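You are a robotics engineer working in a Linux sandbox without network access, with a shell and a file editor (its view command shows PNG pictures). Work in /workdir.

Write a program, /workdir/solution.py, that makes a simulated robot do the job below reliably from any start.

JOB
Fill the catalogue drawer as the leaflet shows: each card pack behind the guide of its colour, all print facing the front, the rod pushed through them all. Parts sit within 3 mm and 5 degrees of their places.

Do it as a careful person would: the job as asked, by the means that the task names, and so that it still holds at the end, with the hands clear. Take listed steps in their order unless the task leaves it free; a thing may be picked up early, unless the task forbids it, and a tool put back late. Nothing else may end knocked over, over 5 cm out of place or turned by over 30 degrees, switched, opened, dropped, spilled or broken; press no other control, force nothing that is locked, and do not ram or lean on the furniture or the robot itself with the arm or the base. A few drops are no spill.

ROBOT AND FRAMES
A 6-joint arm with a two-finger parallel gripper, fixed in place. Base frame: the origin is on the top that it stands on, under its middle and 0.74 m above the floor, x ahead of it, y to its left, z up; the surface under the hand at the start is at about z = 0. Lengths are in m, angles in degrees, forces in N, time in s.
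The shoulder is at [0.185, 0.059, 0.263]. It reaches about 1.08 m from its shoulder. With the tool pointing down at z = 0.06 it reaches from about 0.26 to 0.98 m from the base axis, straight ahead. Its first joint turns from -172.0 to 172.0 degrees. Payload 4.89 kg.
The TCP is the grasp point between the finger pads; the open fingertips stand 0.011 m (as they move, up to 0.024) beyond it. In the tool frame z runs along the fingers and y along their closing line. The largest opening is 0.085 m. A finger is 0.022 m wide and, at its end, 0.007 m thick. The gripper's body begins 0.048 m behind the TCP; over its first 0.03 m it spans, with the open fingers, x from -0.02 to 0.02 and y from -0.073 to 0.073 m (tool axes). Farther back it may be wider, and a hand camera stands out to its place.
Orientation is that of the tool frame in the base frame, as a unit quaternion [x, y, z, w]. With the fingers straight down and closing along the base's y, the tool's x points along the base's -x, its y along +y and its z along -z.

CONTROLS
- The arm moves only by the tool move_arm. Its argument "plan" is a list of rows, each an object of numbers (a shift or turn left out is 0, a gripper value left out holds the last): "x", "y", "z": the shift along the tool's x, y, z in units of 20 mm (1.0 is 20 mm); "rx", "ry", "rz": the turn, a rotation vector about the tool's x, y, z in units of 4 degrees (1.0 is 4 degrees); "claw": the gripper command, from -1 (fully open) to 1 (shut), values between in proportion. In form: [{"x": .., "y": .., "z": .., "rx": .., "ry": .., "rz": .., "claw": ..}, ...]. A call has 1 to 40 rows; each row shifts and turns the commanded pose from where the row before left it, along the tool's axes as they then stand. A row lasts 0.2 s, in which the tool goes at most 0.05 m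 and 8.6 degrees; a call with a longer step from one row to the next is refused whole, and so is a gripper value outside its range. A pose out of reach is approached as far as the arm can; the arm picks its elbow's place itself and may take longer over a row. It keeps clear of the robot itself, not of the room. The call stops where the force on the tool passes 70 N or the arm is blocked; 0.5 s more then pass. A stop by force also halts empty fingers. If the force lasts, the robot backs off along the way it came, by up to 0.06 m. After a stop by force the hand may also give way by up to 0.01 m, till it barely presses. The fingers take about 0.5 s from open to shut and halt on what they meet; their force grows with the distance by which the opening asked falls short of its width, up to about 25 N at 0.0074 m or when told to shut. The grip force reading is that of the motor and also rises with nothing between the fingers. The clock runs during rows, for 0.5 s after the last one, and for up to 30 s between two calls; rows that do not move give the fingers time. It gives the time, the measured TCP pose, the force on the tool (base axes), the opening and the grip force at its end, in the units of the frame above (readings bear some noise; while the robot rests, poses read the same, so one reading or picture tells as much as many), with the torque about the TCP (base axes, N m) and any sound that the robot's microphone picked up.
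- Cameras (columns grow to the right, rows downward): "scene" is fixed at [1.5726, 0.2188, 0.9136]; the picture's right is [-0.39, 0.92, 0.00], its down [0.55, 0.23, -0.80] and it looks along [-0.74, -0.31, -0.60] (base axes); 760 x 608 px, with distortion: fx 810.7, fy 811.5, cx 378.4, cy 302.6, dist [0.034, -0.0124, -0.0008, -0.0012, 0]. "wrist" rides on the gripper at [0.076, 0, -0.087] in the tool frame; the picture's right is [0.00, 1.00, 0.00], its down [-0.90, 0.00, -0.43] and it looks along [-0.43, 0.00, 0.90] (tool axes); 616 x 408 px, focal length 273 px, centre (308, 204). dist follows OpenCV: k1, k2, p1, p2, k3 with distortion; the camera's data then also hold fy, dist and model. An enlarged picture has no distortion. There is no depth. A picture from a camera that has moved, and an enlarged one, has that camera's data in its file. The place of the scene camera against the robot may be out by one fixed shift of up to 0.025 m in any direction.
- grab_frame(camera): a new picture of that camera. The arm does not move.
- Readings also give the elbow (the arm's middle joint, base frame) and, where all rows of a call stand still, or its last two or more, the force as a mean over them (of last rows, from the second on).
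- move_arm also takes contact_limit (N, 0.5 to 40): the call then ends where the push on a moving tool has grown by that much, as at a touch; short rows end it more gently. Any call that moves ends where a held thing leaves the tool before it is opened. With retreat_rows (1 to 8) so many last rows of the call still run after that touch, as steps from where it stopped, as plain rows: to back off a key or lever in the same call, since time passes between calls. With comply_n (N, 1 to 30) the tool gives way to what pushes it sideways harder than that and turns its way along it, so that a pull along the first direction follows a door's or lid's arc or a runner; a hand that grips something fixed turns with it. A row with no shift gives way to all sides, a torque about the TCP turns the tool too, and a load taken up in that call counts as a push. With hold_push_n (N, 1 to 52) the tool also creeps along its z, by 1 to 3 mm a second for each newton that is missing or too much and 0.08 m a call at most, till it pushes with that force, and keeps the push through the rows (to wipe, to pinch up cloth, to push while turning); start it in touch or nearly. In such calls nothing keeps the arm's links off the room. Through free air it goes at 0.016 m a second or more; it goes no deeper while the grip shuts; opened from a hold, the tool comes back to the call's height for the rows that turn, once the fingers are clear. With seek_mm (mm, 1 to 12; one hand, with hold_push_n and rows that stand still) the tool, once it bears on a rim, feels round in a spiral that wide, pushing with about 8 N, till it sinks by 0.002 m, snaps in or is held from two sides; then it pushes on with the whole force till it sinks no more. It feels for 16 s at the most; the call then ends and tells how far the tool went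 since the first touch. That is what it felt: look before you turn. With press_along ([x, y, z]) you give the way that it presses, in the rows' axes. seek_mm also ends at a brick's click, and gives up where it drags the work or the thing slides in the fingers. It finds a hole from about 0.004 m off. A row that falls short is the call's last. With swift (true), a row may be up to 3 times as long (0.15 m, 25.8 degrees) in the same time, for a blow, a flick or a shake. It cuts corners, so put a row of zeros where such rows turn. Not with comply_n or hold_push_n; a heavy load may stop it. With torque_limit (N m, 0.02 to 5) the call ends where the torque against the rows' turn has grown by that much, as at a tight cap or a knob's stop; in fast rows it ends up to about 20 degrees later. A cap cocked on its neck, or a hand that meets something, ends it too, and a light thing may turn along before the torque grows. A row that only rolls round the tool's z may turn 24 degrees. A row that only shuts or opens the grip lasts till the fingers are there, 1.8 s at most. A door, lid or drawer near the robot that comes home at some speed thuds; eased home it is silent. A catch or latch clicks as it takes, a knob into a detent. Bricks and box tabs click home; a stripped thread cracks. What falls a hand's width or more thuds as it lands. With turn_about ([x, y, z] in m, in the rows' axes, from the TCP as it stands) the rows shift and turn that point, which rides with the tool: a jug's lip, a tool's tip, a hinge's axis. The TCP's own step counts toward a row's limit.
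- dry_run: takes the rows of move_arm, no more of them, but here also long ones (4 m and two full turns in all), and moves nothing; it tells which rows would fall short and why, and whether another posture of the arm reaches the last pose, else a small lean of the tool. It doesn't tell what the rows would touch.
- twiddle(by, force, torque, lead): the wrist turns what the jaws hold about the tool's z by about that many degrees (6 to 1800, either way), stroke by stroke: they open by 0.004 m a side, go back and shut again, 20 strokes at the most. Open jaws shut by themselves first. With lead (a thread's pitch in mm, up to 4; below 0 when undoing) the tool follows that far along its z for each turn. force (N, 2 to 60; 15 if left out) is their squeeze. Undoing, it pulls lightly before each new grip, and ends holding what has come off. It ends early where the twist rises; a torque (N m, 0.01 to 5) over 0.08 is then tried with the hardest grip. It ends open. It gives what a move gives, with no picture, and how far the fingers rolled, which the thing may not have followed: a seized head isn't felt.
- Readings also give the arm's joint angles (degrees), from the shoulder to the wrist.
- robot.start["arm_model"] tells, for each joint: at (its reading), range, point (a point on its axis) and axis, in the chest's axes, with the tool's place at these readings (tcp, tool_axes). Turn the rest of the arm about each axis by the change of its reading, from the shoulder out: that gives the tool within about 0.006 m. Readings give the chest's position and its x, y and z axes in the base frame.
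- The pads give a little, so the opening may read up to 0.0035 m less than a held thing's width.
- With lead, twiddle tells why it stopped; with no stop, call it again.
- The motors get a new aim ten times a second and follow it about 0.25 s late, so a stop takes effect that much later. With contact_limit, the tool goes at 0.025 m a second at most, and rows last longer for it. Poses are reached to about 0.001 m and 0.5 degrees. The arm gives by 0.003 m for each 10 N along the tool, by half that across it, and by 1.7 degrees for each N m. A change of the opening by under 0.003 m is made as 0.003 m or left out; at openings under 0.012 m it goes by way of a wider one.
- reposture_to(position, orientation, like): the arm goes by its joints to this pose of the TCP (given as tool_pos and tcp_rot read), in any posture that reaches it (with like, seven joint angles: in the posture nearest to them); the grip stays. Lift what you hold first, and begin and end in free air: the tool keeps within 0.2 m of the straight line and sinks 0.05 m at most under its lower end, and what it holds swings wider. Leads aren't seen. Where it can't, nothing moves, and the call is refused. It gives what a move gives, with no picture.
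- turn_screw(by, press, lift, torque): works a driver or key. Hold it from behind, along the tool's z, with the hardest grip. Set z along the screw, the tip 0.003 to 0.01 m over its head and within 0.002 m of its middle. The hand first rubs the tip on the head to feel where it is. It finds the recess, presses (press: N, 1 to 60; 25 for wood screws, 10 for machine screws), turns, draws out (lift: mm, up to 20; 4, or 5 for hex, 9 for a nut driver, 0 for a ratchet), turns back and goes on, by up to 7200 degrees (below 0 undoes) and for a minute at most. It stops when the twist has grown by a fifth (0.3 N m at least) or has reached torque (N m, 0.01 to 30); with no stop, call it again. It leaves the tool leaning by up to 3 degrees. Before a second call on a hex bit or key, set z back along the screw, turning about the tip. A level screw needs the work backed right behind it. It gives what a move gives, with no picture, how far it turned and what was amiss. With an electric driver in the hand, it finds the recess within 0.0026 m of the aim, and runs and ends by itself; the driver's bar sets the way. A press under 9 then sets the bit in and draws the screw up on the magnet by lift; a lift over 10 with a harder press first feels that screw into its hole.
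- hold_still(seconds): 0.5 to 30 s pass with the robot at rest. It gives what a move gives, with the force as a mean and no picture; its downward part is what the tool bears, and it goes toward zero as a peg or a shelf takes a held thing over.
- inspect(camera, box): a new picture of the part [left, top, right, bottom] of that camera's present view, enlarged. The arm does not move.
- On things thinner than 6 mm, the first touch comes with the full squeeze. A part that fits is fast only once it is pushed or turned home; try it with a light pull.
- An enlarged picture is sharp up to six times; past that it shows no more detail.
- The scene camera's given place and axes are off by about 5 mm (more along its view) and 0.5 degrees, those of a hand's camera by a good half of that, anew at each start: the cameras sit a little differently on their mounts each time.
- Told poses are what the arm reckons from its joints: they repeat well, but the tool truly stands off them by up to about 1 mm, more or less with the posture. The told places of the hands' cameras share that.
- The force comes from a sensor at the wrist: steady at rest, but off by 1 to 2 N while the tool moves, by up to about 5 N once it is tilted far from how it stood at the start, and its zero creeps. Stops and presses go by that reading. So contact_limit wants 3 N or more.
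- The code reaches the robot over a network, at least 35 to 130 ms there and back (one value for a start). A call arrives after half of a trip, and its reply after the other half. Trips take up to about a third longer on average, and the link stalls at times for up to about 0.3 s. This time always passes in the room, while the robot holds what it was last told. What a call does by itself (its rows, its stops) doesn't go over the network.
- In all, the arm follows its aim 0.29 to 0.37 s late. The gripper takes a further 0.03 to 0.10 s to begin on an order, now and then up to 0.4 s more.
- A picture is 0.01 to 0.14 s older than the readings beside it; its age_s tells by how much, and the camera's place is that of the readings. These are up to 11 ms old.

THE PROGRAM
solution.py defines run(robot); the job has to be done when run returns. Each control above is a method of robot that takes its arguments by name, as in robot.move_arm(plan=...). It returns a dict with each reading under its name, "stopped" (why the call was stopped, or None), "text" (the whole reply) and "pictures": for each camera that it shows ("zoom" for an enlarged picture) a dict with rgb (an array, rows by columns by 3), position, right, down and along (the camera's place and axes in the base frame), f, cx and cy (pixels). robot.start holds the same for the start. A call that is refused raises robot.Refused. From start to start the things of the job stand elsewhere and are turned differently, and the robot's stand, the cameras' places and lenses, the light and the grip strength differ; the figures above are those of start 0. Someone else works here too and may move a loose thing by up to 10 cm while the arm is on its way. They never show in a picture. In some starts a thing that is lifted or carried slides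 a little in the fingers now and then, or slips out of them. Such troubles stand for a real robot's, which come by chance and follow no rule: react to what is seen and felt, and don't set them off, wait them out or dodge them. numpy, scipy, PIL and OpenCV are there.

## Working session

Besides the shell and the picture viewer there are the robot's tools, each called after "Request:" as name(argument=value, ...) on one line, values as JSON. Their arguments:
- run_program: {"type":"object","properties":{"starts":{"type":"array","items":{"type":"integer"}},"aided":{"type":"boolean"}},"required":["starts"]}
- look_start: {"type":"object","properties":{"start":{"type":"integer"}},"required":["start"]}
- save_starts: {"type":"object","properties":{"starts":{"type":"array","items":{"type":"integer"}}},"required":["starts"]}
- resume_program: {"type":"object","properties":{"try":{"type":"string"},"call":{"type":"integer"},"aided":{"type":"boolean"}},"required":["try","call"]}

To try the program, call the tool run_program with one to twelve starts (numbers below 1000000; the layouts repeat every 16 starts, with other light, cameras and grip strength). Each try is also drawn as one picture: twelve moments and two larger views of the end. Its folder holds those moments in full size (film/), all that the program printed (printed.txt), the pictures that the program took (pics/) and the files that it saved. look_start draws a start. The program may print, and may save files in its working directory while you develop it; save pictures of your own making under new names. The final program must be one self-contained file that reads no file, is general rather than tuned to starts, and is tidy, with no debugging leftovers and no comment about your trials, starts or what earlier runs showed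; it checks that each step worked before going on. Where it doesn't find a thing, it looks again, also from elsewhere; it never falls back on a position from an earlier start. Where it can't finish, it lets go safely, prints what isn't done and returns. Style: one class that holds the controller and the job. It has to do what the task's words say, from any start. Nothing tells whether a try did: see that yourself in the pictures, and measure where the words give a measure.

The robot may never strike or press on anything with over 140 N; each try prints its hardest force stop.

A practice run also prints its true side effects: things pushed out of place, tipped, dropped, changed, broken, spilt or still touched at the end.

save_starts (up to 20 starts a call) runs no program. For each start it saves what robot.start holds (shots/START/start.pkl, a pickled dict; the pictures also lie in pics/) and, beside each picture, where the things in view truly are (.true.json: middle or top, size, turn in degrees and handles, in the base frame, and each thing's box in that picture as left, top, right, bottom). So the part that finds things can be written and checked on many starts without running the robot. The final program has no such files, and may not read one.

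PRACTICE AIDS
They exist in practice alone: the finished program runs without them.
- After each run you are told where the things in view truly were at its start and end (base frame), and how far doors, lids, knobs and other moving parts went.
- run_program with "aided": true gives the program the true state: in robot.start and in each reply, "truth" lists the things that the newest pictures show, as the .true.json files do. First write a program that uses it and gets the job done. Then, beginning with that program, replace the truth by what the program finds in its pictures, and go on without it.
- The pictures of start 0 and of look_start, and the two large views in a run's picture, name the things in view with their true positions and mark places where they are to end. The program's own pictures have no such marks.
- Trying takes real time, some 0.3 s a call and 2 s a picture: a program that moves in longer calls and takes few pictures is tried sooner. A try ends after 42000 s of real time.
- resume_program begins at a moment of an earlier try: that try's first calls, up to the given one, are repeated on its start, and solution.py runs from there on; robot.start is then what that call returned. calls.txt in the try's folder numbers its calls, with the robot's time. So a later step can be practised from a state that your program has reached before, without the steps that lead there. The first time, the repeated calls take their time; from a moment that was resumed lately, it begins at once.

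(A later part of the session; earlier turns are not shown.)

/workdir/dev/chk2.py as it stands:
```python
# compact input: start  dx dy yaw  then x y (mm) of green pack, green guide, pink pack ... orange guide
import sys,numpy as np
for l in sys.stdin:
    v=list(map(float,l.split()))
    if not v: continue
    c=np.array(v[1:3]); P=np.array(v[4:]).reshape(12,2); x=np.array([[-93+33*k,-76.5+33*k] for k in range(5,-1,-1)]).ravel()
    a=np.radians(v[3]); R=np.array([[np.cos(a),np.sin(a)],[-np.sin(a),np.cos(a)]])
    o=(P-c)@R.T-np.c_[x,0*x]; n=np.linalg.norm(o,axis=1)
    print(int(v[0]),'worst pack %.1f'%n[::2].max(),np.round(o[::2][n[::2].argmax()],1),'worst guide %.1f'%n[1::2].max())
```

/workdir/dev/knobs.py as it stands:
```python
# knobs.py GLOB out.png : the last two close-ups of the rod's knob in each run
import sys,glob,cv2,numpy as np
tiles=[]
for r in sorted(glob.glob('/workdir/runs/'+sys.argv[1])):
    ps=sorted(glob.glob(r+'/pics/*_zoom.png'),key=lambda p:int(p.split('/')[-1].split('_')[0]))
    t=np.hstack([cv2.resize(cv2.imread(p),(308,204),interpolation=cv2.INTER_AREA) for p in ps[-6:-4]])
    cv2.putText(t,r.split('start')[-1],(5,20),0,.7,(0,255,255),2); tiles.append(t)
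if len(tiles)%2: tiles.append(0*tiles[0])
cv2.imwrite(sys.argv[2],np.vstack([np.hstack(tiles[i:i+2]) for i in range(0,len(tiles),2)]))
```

Request:
run_program(starts=[300,301,302,303,304,305,306,307,308,309], aided=false)

```text
start 300: the program ran to its end; ended at 872 s after 478 calls; force stops 0; side effects: none; picture: runs/085_start300/film.png
truly, at the start (base frame, m): catalogue drawer middle [0.464, -0.369, 0.044], turned -178.0 degrees; green card pack middle [0.669, -0.331, 0.038], turned 179.0 degrees; green guide board middle [0.054, -0.414, 0.053], turned -168.0 degrees; pink card pack middle [0.873, -0.219, 0.038], turned -163.0 degrees; pink guide board middle [0.204, -0.352, 0.053], turned -168.0 degrees; yellow card pack middle [0.715, -0.415, 0.038], turned 137.0 degrees; yellow guide board middle [0.217, -0.411, 0.053], turned -168.0 degrees; blue card pack middle [0.886, -0.443, 0.038], turned -154.0 degrees; blue guide board middle [0.048, -0.385, 0.053], turned -168.0 degrees; white card pack middle [0.617, -0.167, 0.038], turned 16.0 degrees; white guide board middle [0.06, -0.443, 0.053], turned -168.0 degrees; orange card pack middle [0.819, -0.299, 0.038], turned -16.0 degrees; orange guide board middle [0.21, -0.382, 0.053], turned -168.0 degrees; brass drawer rod middle [0.272, -0.094, 0.022], turned 147.0 degrees; rod cradle middle [0.255, -0.082, 0.013], turned 147.0 degrees
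truly, at the end (base frame, m): catalogue drawer middle [0.46, -0.402, 0.044], turned -165.0 degrees; green card pack middle [0.39, -0.419, 0.044], turned -75.0 degrees; green guide board middle [0.374, -0.423, 0.054], turned -75.0 degrees; pink card pack middle [0.423, -0.411, 0.044], turned -75.0 degrees; pink guide board middle [0.407, -0.416, 0.054], turned -75.0 degrees; yellow card pack middle [0.454, -0.403, 0.044], turned -75.0 degrees; yellow guide board middle [0.438, -0.408, 0.054], turned -75.0 degrees; blue card pack middle [0.485, -0.395, 0.044], turned -76.0 degrees; blue guide board middle [0.47, -0.398, 0.054], turned -75.0 degrees; white card pack middle [0.518, -0.386, 0.044], turned -75.0 degrees; white guide board middle [0.502, -0.391, 0.054], turned -75.0 degrees; orange card pack middle [0.55, -0.378, 0.044], turned -75.0 degrees; orange guide board middle [0.533, -0.382, 0.054], turned -75.0 degrees; brass drawer rod middle [0.45, -0.404, 0.017], turned -165.0 degrees; leaflet middle [0.523, -0.603, 0.133], turned -180.0 degrees; slotted stand middle [0.132, -0.398, 0.011], turned -168.0 degrees
Trying again: the white guide doesn't go into its grooves.
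Trying again: the rod slipped out of the fingers.
The drawer is filled.

start 301: the program ran to its end; ended at 715 s after 408 calls; force stops 0; side effects: none; picture: runs/085_start301/film.png
truly, at the start (base frame, m): catalogue drawer middle [0.517, -0.359, 0.044], turned 175.0 degrees; green card pack middle [0.721, -0.367, 0.038], turned -172.0 degrees; green guide board middle [0.104, -0.393, 0.053], turned -175.0 degrees; pink card pack middle [0.834, -0.161, 0.038], turned -43.0 degrees; pink guide board middle [0.261, -0.349, 0.053], turned -175.0 degrees; yellow card pack middle [0.731, -0.42, 0.038], turned -177.0 degrees; yellow guide board middle [0.266, -0.409, 0.053], turned -175.0 degrees; blue card pack middle [0.884, -0.448, 0.038], turned 173.0 degrees; blue guide board middle [0.101, -0.363, 0.053], turned -175.0 degrees; white card pack middle [0.661, -0.153, 0.038], turned -173.0 degrees; white guide board middle [0.106, -0.423, 0.053], turned -175.0 degrees; orange card pack middle [0.915, -0.304, 0.038], turned -162.0 degrees; orange guide board middle [0.263, -0.379, 0.053], turned -175.0 degrees; brass drawer rod middle [0.317, -0.155, 0.022], turned -147.0 degrees; rod cradle middle [0.3, -0.166, 0.013], turned -147.0 degrees
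truly, at the end (base frame, m): catalogue drawer middle [0.514, -0.336, 0.044], turned 166.0 degrees; green card pack middle [0.445, -0.32, 0.044], turned -104.0 degrees; green guide board middle [0.428, -0.314, 0.054], turned -104.0 degrees; pink card pack middle [0.476, -0.327, 0.044], turned -104.0 degrees; pink guide board middle [0.46, -0.323, 0.054], turned -104.0 degrees; yellow card pack middle [0.509, -0.335, 0.044], turned -104.0 degrees; yellow guide board middle [0.492, -0.331, 0.054], turned -104.0 degrees; blue card pack middle [0.54, -0.344, 0.044], turned -104.0 degrees; blue guide board middle [0.524, -0.339, 0.054], turned -104.0 degrees; white card pack middle [0.572, -0.351, 0.044], turned -104.0 degrees; white guide board middle [0.556, -0.347, 0.054], turned -104.0 degrees; orange card pack middle [0.604, -0.36, 0.044], turned -104.0 degrees; orange guide board middle [0.588, -0.355, 0.054], turned -104.0 degrees; leaflet middle [0.49, -0.58, 0.133], turned 178.0 degrees; rod cradle middle [0.3, -0.166, 0.013], turned -147.0 degrees; slotted stand middle [0.184, -0.386, 0.011], turned -175.0 degrees
The drawer is filled.

start 302: the program ran to its end; ended at 1104 s after 565 calls; force stops 0; side effects: none; picture: runs/085_start302/film.png
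truly, at the start (base frame, m): catalogue drawer middle [0.426, -0.344, 0.044], turned 172.0 degrees; green card pack middle [0.676, -0.341, 0.038], turned 175.0 degrees; green guide board middle [0.032, -0.348, 0.053], turned 171.0 degrees; pink card pack middle [0.849, -0.2, 0.038], turned 146.0 degrees; pink guide board middle [0.194, -0.343, 0.053], turned 171.0 degrees; yellow card pack middle [0.691, -0.44, 0.038], turned -176.0 degrees; yellow guide board middle [0.185, -0.403, 0.053], turned 171.0 degrees; blue card pack middle [0.877, -0.459, 0.038], turned -150.0 degrees; blue guide board middle [0.036, -0.318, 0.053], turned 171.0 degrees; white card pack middle [0.693, -0.22, 0.038], turned -173.0 degrees; white guide board middle [0.027, -0.377, 0.053], turned 171.0 degrees; orange card pack middle [0.822, -0.357, 0.038], turned -163.0 degrees; orange guide board middle [0.19, -0.373, 0.053], turned 171.0 degrees; brass drawer rod middle [0.325, -0.155, 0.022], turned -163.0 degrees
truly, at the end (base frame, m): catalogue drawer middle [0.425, -0.336, 0.044], turned 169.0 degrees; green card pack middle [0.354, -0.32, 0.044], turned -102.0 degrees; green guide board middle [0.339, -0.318, 0.054], turned -102.0 degrees; pink card pack middle [0.387, -0.328, 0.044], turned -102.0 degrees; pink guide board middle [0.37, -0.325, 0.054], turned -101.0 degrees; yellow card pack middle [0.419, -0.334, 0.044], turned -101.0 degrees; yellow guide board middle [0.403, -0.331, 0.054], turned -101.0 degrees; blue card pack middle [0.451, -0.342, 0.044], turned -102.0 degrees; blue guide board middle [0.435, -0.337, 0.054], turned -101.0 degrees; white card pack middle [0.484, -0.347, 0.044], turned -101.0 degrees; white guide board middle [0.468, -0.344, 0.054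], turned -101.0 degrees; orange card pack middle [0.517, -0.355, 0.044], turned -101.0 degrees; orange guide board middle [0.5, -0.351, 0.054], turned -101.0 degrees; rod cradle middle [0.305, -0.162, 0.013], turned -164.0 degrees; leaflet middle [0.58, -0.62, 0.133], turned -179.0 degrees; slotted stand middle [0.111, -0.36, 0.011], turned 171.0 degrees
Trying again: the blue pack slipped out of the fingers.
Trying again: the blue pack met something on its way down.
Trying again: the yellow guide slipped out of the fingers.
Trying again: the pink pack slipped out of the fingers.
Trying again: the pink pack slipped out of the fingers.
The drawer is filled.

start 303: the program ran to its end; ended at 881 s after 465 calls; force stops 0; side effects: none; picture: runs/085_start303/film.png
truly, at the start (base frame, m): catalogue drawer middle [0.511, -0.285, 0.044], turned -180.0 degrees; green card pack middle [0.72, -0.295, 0.038], turned -178.0 degrees; green guide board middle [0.121, -0.311, 0.053], turned -175.0 degrees; pink card pack middle [0.898, -0.218, 0.038], turned 170.0 degrees; pink guide board middle [0.278, -0.269, 0.053], turned -175.0 degrees; yellow card pack middle [0.797, -0.376, 0.038], turned -33.0 degrees; yellow guide board middle [0.283, -0.328, 0.053], turned -175.0 degrees; blue card pack middle [0.842, -0.508, 0.038], turned -50.0 degrees; blue guide board middle [0.119, -0.281, 0.053], turned -175.0 degrees; white card pack middle [0.742, -0.113, 0.038], turned 142.0 degrees; white guide board middle [0.124, -0.341, 0.053], turned -175.0 degrees; orange card pack middle [0.882, -0.293, 0.038], turned 174.0 degrees; orange guide board middle [0.281, -0.298, 0.053], turned -175.0 degrees; brass drawer rod middle [0.314, -0.083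, 0.022], turned -176.0 degrees; leaflet middle [0.422, -0.568, 0.133], turned 180.0 degrees; rod cradle middle [0.294, -0.084, 0.013], turned -176.0 degrees
truly, at the end (base frame, m): catalogue drawer middle [0.504, -0.251, 0.044], turned 166.0 degrees; green card pack middle [0.436, -0.232, 0.044], turned -104.0 degrees; green guide board middle [0.418, -0.229, 0.054], turned -104.0 degrees; pink card pack middle [0.466, -0.241, 0.044], turned -104.0 degrees; pink guide board middle [0.45, -0.237, 0.054], turned -104.0 degrees; yellow card pack middle [0.499, -0.249, 0.044], turned -104.0 degrees; yellow guide board middle [0.483, -0.246, 0.054], turned -104.0 degrees; blue card pack middle [0.531, -0.257, 0.044], turned -104.0 degrees; blue guide board middle [0.515, -0.254, 0.054], turned -104.0 degrees; white card pack middle [0.562, -0.266, 0.044], turned -104.0 degrees; white guide board middle [0.546, -0.261, 0.054], turned -104.0 degrees; orange card pack middle [0.595, -0.273, 0.044], turned -104.0 degrees; orange guide board middle [0.578, -0.27, 0.054], turned -104.0 degrees; rod cradle middle [0.294, -0.084, 0.013], turned -176.0 degrees; leaflet middle [0.422, -0.568, 0.133], turned 180.0 degrees; slotted stand middle [0.201, -0.305, 0.011], turned -175.0 degrees
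Trying again: the blue pack slipped out of the fingers.
The drawer is filled.

start 304: the program ran to its end; ended at 733 s after 410 calls; force stops 0; side effects: none; picture: runs/085_start304/film.png
truly, at the start (base frame, m): catalogue drawer middle [0.495, -0.215, 0.044], turned 180.0 degrees; green card pack middle [0.719, -0.214, 0.038], turned -180.0 degrees; green guide board middle [0.118, -0.299, 0.053], turned -178.0 degrees; pink card pack middle [0.86, -0.043, 0.038], turned 143.0 degrees; pink guide board middle [0.277, -0.263, 0.053], turned -178.0 degrees; yellow card pack middle [0.746, -0.355, 0.038], turned 166.0 degrees; yellow guide board middle [0.279, -0.323, 0.053], turned -178.0 degrees; blue card pack middle [0.921, -0.413, 0.038], turned 158.0 degrees; blue guide board middle [0.117, -0.269, 0.053], turned -178.0 degrees; white card pack middle [0.573, -0.096, 0.038], turned -11.0 degrees; white guide board middle [0.119, -0.329, 0.053], turned -178.0 degrees; orange card pack middle [0.922, -0.194, 0.038], turned 146.0 degrees; orange guide board middle [0.278, -0.293, 0.053], turned -178.0 degrees; brass drawer rod middle [0.352, -0.052, 0.022], turned 167.0 degrees; rod cradle middle [0.332, -0.047, 0.013], turned 167.0 degrees; leaflet middle [0.546, -0.515, 0.133], turned -178.0 degrees
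truly, at the end (base frame, m): catalogue drawer middle [0.495, -0.215, 0.044], turned -180.0 degrees; green card pack middle [0.423, -0.214, 0.044], turned -90.0 degrees; green guide board middle [0.407, -0.215, 0.054], turned -90.0 degrees; pink card pack middle [0.456, -0.214, 0.044], turned -90.0 degrees; pink guide board middle [0.44, -0.215, 0.054], turned -90.0 degrees; yellow card pack middle [0.489, -0.215, 0.044], turned -90.0 degrees; yellow guide board middle [0.472, -0.216, 0.054], turned -90.0 degrees; blue card pack middle [0.523, -0.215, 0.044], turned -90.0 degrees; blue guide board middle [0.506, -0.215, 0.054], turned -90.0 degrees; white card pack middle [0.555, -0.214, 0.044], turned -90.0 degrees; white guide board middle [0.538, -0.215, 0.054], turned -90.0 degrees; orange card pack middle [0.588, -0.215, 0.044], turned -90.0 degrees; orange guide board middle [0.572, -0.216, 0.054], turned -90.0 degrees; rod cradle middle [0.332, -0.047, 0.013], turned 168.0 degrees; leaflet middle [0.546, -0.515, 0.133], turned -178.0 degrees; slotted stand middle [0.198, -0.296, 0.011], turned -178.0 degrees
The drawer is filled.

start 305: the program ran to its end; ended at 720 s after 410 calls; force stops 0; side effects: none; picture: runs/085_start305/film.png
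truly, at the start (base frame, m): catalogue drawer middle [0.492, -0.298, 0.044], turned 177.0 degrees; green card pack middle [0.694, -0.292, 0.038], turned 177.0 degrees; green guide board middle [0.116, -0.338, 0.053], turned 178.0 degrees; pink card pack middle [0.916, -0.124, 0.038], turned -147.0 degrees; pink guide board middle [0.277, -0.314, 0.053], turned 178.0 degrees; yellow card pack middle [0.722, -0.377, 0.038], turned 152.0 degrees; yellow guide board middle [0.274, -0.374, 0.053], turned 178.0 degrees; blue card pack middle [0.863, -0.368, 0.038], turned -27.0 degrees; blue guide board middle [0.117, -0.308, 0.053], turned 178.0 degrees; white card pack middle [0.73, -0.165, 0.038], turned -179.0 degrees; white guide board middle [0.114, -0.368, 0.053], turned 178.0 degrees; orange card pack middle [0.857, -0.264, 0.038], turned -160.0 degrees; orange guide board middle [0.275, -0.344, 0.053], turned 178.0 degrees; brass drawer rod middle [0.335, -0.072, 0.022], turned -151.0 degrees; leaflet middle [0.567, -0.56, 0.133], turned -177.0 degrees; slotted stand middle [0.196, -0.341, 0.011], turned 178.0 degrees
truly, at the end (base frame, m): catalogue drawer middle [0.49, -0.286, 0.044], turned 172.0 degrees; green card pack middle [0.418, -0.277, 0.044], turned -98.0 degrees; green guide board middle [0.403, -0.275, 0.054], turned -98.0 degrees; pink card pack middle [0.452, -0.281, 0.044], turned -98.0 degrees; pink guide board middle [0.436, -0.279, 0.054], turned -98.0 degrees; yellow card pack middle [0.484, -0.285, 0.044], turned -98.0 degrees; yellow guide board middle [0.468, -0.284, 0.054], turned -98.0 degrees; blue card pack middle [0.517, -0.289, 0.044], turned -98.0 degrees; blue guide board middle [0.501, -0.288, 0.054], turned -98.0 degrees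; white card pack middle [0.55, -0.295, 0.044], turned -98.0 degrees; white guide board middle [0.534, -0.293, 0.054], turned -98.0 degrees; orange card pack middle [0.582, -0.299, 0.044], turned -98.0 degrees; orange guide board middle [0.567, -0.297, 0.054], turned -98.0 degrees; leaflet middle [0.567, -0.56, 0.133], turned -177.0 degrees; rod cradle middle [0.317, -0.082, 0.013], turned -151.0 degrees; slotted stand middle [0.196, -0.341, 0.011], turned 178.0 degrees
The drawer is filled.

start 306: the program ran to its end; ended at 787 s after 438 calls; force stops 0; side effects: none; picture: runs/085_start306/film.png
truly, at the start (base frame, m): catalogue drawer middle [0.462, -0.297, 0.044], turned 176.0 degrees; green card pack middle [0.677, -0.296, 0.038], turned 165.0 degrees; green guide board middle [0.081, -0.295, 0.053], turned 178.0 degrees; pink card pack middle [0.85, -0.113, 0.038], turned 58.0 degrees; pink guide board middle [0.242, -0.272, 0.053], turned 178.0 degrees; yellow card pack middle [0.667, -0.383, 0.038], turned 178.0 degrees; yellow guide board middle [0.239, -0.332, 0.053], turned 178.0 degrees; blue card pack middle [0.927, -0.363, 0.038], turned 170.0 degrees; blue guide board middle [0.082, -0.265, 0.053], turned 178.0 degrees; white card pack middle [0.681, -0.103, 0.038], turned 162.0 degrees; white guide board middle [0.079, -0.325, 0.053], turned 178.0 degrees; orange card pack middle [0.755, -0.204, 0.038], turned -176.0 degrees; orange guide board middle [0.24, -0.302, 0.053], turned 178.0 degrees; brass drawer rod middle [0.329, -0.045, 0.022], turned -156.0 degrees; rod cradle middle [0.31, -0.053, 0.013], turned -156.0 degrees
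truly, at the end (base frame, m): catalogue drawer middle [0.457, -0.267, 0.044], turned 164.0 degrees; green card pack middle [0.388, -0.245, 0.044], turned -107.0 degrees; green guide board middle [0.372, -0.242, 0.054], turned -106.0 degrees; pink card pack middle [0.42, -0.255, 0.044], turned -106.0 degrees; pink guide board middle [0.404, -0.252, 0.054], turned -106.0 degrees; yellow card pack middle [0.451, -0.265, 0.044], turned -106.0 degrees; yellow guide board middle [0.436, -0.261, 0.054], turned -106.0 degrees; blue card pack middle [0.483, -0.275, 0.044], turned -106.0 degrees; blue guide board middle [0.467, -0.27, 0.054], turned -106.0 degrees; white card pack middle [0.515, -0.284, 0.044], turned -106.0 degrees; white guide board middle [0.499, -0.28, 0.054], turned -106.0 degrees; orange card pack middle [0.547, -0.292, 0.044], turned -107.0 degrees; orange guide board middle [0.53, -0.289, 0.054], turned -106.0 degrees; rod cradle middle [0.31, -0.053, 0.013], turned -156.0 degrees; leaflet middle [0.621, -0.535, 0.133], turned -175.0 degrees; slotted stand middle [0.16, -0.299, 0.011], turned 178.0 degrees
The drawer is filled.

start 307: the program ran to its end; ended at 715 s after 398 calls; force stops 0; side effects: none; picture: runs/085_start307/film.png
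truly, at the start (base frame, m): catalogue drawer middle [0.436, -0.288, 0.044], turned -171.0 degrees; green card pack middle [0.669, -0.295, 0.038], turned -179.0 degrees; green guide board middle [0.018, -0.324, 0.053], turned -176.0 degrees; pink card pack middle [0.787, -0.119, 0.038], turned 147.0 degrees; pink guide board middle [0.176, -0.283, 0.053], turned -176.0 degrees; yellow card pack middle [0.636, -0.382, 0.038], turned 125.0 degrees; yellow guide board middle [0.18, -0.343, 0.053], turned -176.0 degrees; blue card pack middle [0.777, -0.443, 0.038], turned 156.0 degrees; blue guide board middle [0.016, -0.294, 0.053], turned -176.0 degrees; white card pack middle [0.51, -0.072, 0.038], turned -144.0 degrees; white guide board middle [0.02, -0.353, 0.053], turned -176.0 degrees; orange card pack middle [0.817, -0.34, 0.038], turned 149.0 degrees; orange guide board middle [0.178, -0.313, 0.053], turned -176.0 degrees; brass drawer rod middle [0.26, -0.132, 0.022], turned -164.0 degrees
truly, at the end (base frame, m): catalogue drawer middle [0.437, -0.319, 0.044], turned -159.0 degrees; green card pack middle [0.37, -0.344, 0.044], turned -69.0 degrees; green guide board middle [0.354, -0.351, 0.054], turned -68.0 degrees; pink card pack middle [0.4, -0.333, 0.044], turned -69.0 degrees; pink guide board middle [0.386, -0.34, 0.054], turned -69.0 degrees; yellow card pack middle [0.431, -0.322, 0.044], turned -69.0 degrees; yellow guide board middle [0.416, -0.328, 0.054], turned -69.0 degrees; blue card pack middle [0.462, -0.31, 0.044], turned -69.0 degrees; blue guide board middle [0.446, -0.314, 0.054], turned -68.0 degrees; white card pack middle [0.492, -0.297, 0.044], turned -68.0 degrees; white guide board middle [0.477, -0.303, 0.054], turned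 -69.0 degrees; orange card pack middle [0.524, -0.285, 0.044], turned -68.0 degrees; orange guide board middle [0.508, -0.292, 0.054], turned -68.0 degrees; rod cradle middle [0.241, -0.136, 0.013], turned -164.0 degrees; leaflet middle [0.461, -0.561, 0.133], turned -178.0 degrees; slotted stand middle [0.098, -0.318, 0.011], turned -176.0 degrees
The drawer is filled.

start 308: the program ran to its end; ended at 780 s after 445 calls; force stops 0; side effects: none; picture: runs/085_start308/film.png
truly, at the start (base frame, m): catalogue drawer middle [0.5, -0.284, 0.044], turned 177.0 degrees; green card pack middle [0.731, -0.289, 0.038], turned 176.0 degrees; green guide board middle [0.116, -0.293, 0.053], turned 165.0 degrees; pink card pack middle [0.84, -0.071, 0.038], turned -68.0 degrees; pink guide board middle [0.279, -0.307, 0.053], turned 165.0 degrees; yellow card pack middle [0.7, -0.364, 0.038], turned 179.0 degrees; yellow guide board middle [0.263, -0.365, 0.053], turned 165.0 degrees; blue card pack middle [0.853, -0.461, 0.038], turned 18.0 degrees; blue guide board middle [0.124, -0.264, 0.053], turned 165.0 degrees; white card pack middle [0.713, -0.196, 0.038], turned 176.0 degrees; white guide board middle [0.108, -0.322, 0.053], turned 165.0 degrees; orange card pack middle [0.904, -0.247, 0.038], turned -175.0 degrees; orange guide board middle [0.271, -0.336, 0.053], turned 165.0 degrees; brass drawer rod middle [0.334, -0.037, 0.022], turned 157.0 degrees; rod cradle middle [0.316, -0.029, 0.013], turned 157.0 degrees
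truly, at the end (base frame, m): catalogue drawer middle [0.498, -0.27, 0.044], turned 171.0 degrees; green card pack middle [0.427, -0.26, 0.044], turned -99.0 degrees; green guide board middle [0.411, -0.257, 0.054], turned -99.0 degrees; pink card pack middle [0.458, -0.264, 0.044], turned -99.0 degrees; pink guide board middle [0.443, -0.261, 0.054], turned -99.0 degrees; yellow card pack middle [0.492, -0.27, 0.044], turned -99.0 degrees; yellow guide board middle [0.475, -0.267, 0.054], turned -99.0 degrees; blue card pack middle [0.525, -0.274, 0.044], turned -99.0 degrees; blue guide board middle [0.508, -0.272, 0.054], turned -99.0 degrees; white card pack middle [0.557, -0.28, 0.044], turned -99.0 degrees; white guide board middle [0.541, -0.278, 0.054], turned -99.0 degrees; orange card pack middle [0.59, -0.285, 0.044], turned -99.0 degrees; orange guide board middle [0.573, -0.282, 0.054], turned -99.0 degrees; rod cradle middle [0.316, -0.03, 0.013], turned 156.0 degrees; slotted stand middle [0.194, -0.314, 0.011], turned 165.0 degrees; leaflet middle [0.5, -0.547, 0.133], turned 179.0 degrees
The drawer is filled.

start 309: the program ran to its end; ended at 723 s after 397 calls; force stops 0; side effects: none; picture: runs/085_start309/film.png
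truly, at the start (base frame, m): catalogue drawer middle [0.486, -0.33, 0.044], turned 175.0 degrees; green card pack middle [0.752, -0.359, 0.038], turned -179.0 degrees; green guide board middle [0.102, -0.348, 0.053], turned 178.0 degrees; pink card pack middle [0.828, -0.147, 0.038], turned -17.0 degrees; pink guide board middle [0.263, -0.324, 0.053], turned 178.0 degrees; yellow card pack middle [0.736, -0.412, 0.038], turned 174.0 degrees; yellow guide board middle [0.261, -0.384, 0.053], turned 178.0 degrees; blue card pack middle [0.888, -0.5, 0.038], turned -178.0 degrees; blue guide board middle [0.103, -0.318, 0.053], turned 178.0 degrees; white card pack middle [0.717, -0.241, 0.038], turned 36.0 degrees; white guide board middle [0.101, -0.378, 0.053], turned 178.0 degrees; orange card pack middle [0.897, -0.324, 0.038], turned 13.0 degrees; orange guide board middle [0.262, -0.354, 0.053], turned 178.0 degrees; brass drawer rod middle [0.369, -0.134, 0.022], turned 158.0 degrees; rod cradle middle [0.35, -0.126, 0.013], turned 158.0 degrees
truly, at the end (base frame, m): catalogue drawer middle [0.483, -0.31, 0.044], turned 166.0 degrees; green card pack middle [0.413, -0.293, 0.044], turned -104.0 degrees; green guide board middle [0.398, -0.288, 0.054], turned -103.0 degrees; pink card pack middle [0.445, -0.301, 0.044], turned -104.0 degrees; pink guide board middle [0.429, -0.296, 0.054], turned -104.0 degrees; yellow card pack middle [0.477, -0.308, 0.044], turned -104.0 degrees; yellow guide board middle [0.461, -0.305, 0.054], turned -104.0 degrees; blue card pack middle [0.509, -0.316, 0.044], turned -103.0 degrees; blue guide board middle [0.494, -0.312, 0.054], turned -104.0 degrees; white card pack middle [0.541, -0.323, 0.044], turned -104.0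 degrees; white guide board middle [0.525, -0.319, 0.054], turned -104.0 degrees; orange card pack middle [0.573, -0.332, 0.044], turned -104.0 degrees; orange guide board middle [0.557, -0.328, 0.054], turned -104.0 degrees; rod cradle middle [0.35, -0.127, 0.013], turned 158.0 degrees; leaflet middle [0.483, -0.601, 0.133], turned -179.0 degrees; slotted stand middle [0.182, -0.351, 0.011], turned 178.0 degrees
The drawer is filled.
```

```bash
cd /workdir; python3 dev/chk2.py <<'E'
300 460 -402 -165 390 -419 374 -423 423 -411 407 -416 454 -403 438 -408 485 -395 470 -398 518 -386 502 -391 550 -378 533 -382
301 514 -336 166 445 -320 428 -314 476 -327 460 -323 509 -335 492 -331 540 -344 524 -339 572 -351 556 -347 604 -360 588 -355
302 425 -336 169 354 -320 339 -318 387 -328 370 -325 419 -334 403 -331 451 -342 435 -337 484 -347 468 -344 517 -355 500 -351
303 504 -251 166 436 -232 418 -229 466 -241 450 -237 499 -249 483 -246 531 -257 515 -254 562 -266 546 -261 595 -273 578 -270
304 495 -215 180 423 -214 407 -215 456 -214 440 -215 489 -215 472 -216 523 -215 506 -215 555 -214 538 -215 588 -215 572 -216
305 490 -286 172 418 -277 403 -275 452 -281 436 -279 484 -285 468 -284 517 -289 501 -288 550 -295 534 -293 582 -299 567 -297
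306 457 -267 164 388 -245 372 -242 420 -255 404 -252 451 -265 436 -261 483 -275 467 -270 515 -284 499 -280 547 -292 530 -289
307 437 -319 -159 370 -344 354 -351 400 -333 386 -340 431 -322 416 -328 462 -310 446 -314 492 -297 477 -303 524 -285 508 -292
308 498 -270 171 427 -260 411 -257 458 -264 443 -261 492 -270 475 -267 525 -274 508 -272 557 -280 541 -278 590 -285 573 -282
309 483 -310 166 413 -293 398 -288 445 -301 429 -296 477 -308 461 -305 509 -316 494 -312 541 -323 525 -319 573 -332 557 -328
E
python3 dev/knobs.py '085_*' /tmp/k.png
```

```text
300 worst pack 1.7 [ 0.  -1.7] worst guide 2.0
301 worst pack 1.7 [-1.2  1.2] worst guide 0.6
302 worst pack 2.3 [ 0.7 -2.2] worst guide 1.4
303 worst pack 2.4 [-1.4 -2. ] worst guide 0.9
304 worst pack 1.0 [ 0. -1.] worst guide 1.1
305 worst pack 1.2 [0.6 1.1] worst guide 1.5
306 worst pack 2.2 [ 0.4 -2.1] worst guide 1.1
307 worst pack 1.1 [ 0.8 -0.8] worst guide 1.5
308 worst pack 1.5 [1.4 0.3] worst guide 1.2
309 worst pack 1.5 [ 0.6 -1.4] worst guide 1.5
```

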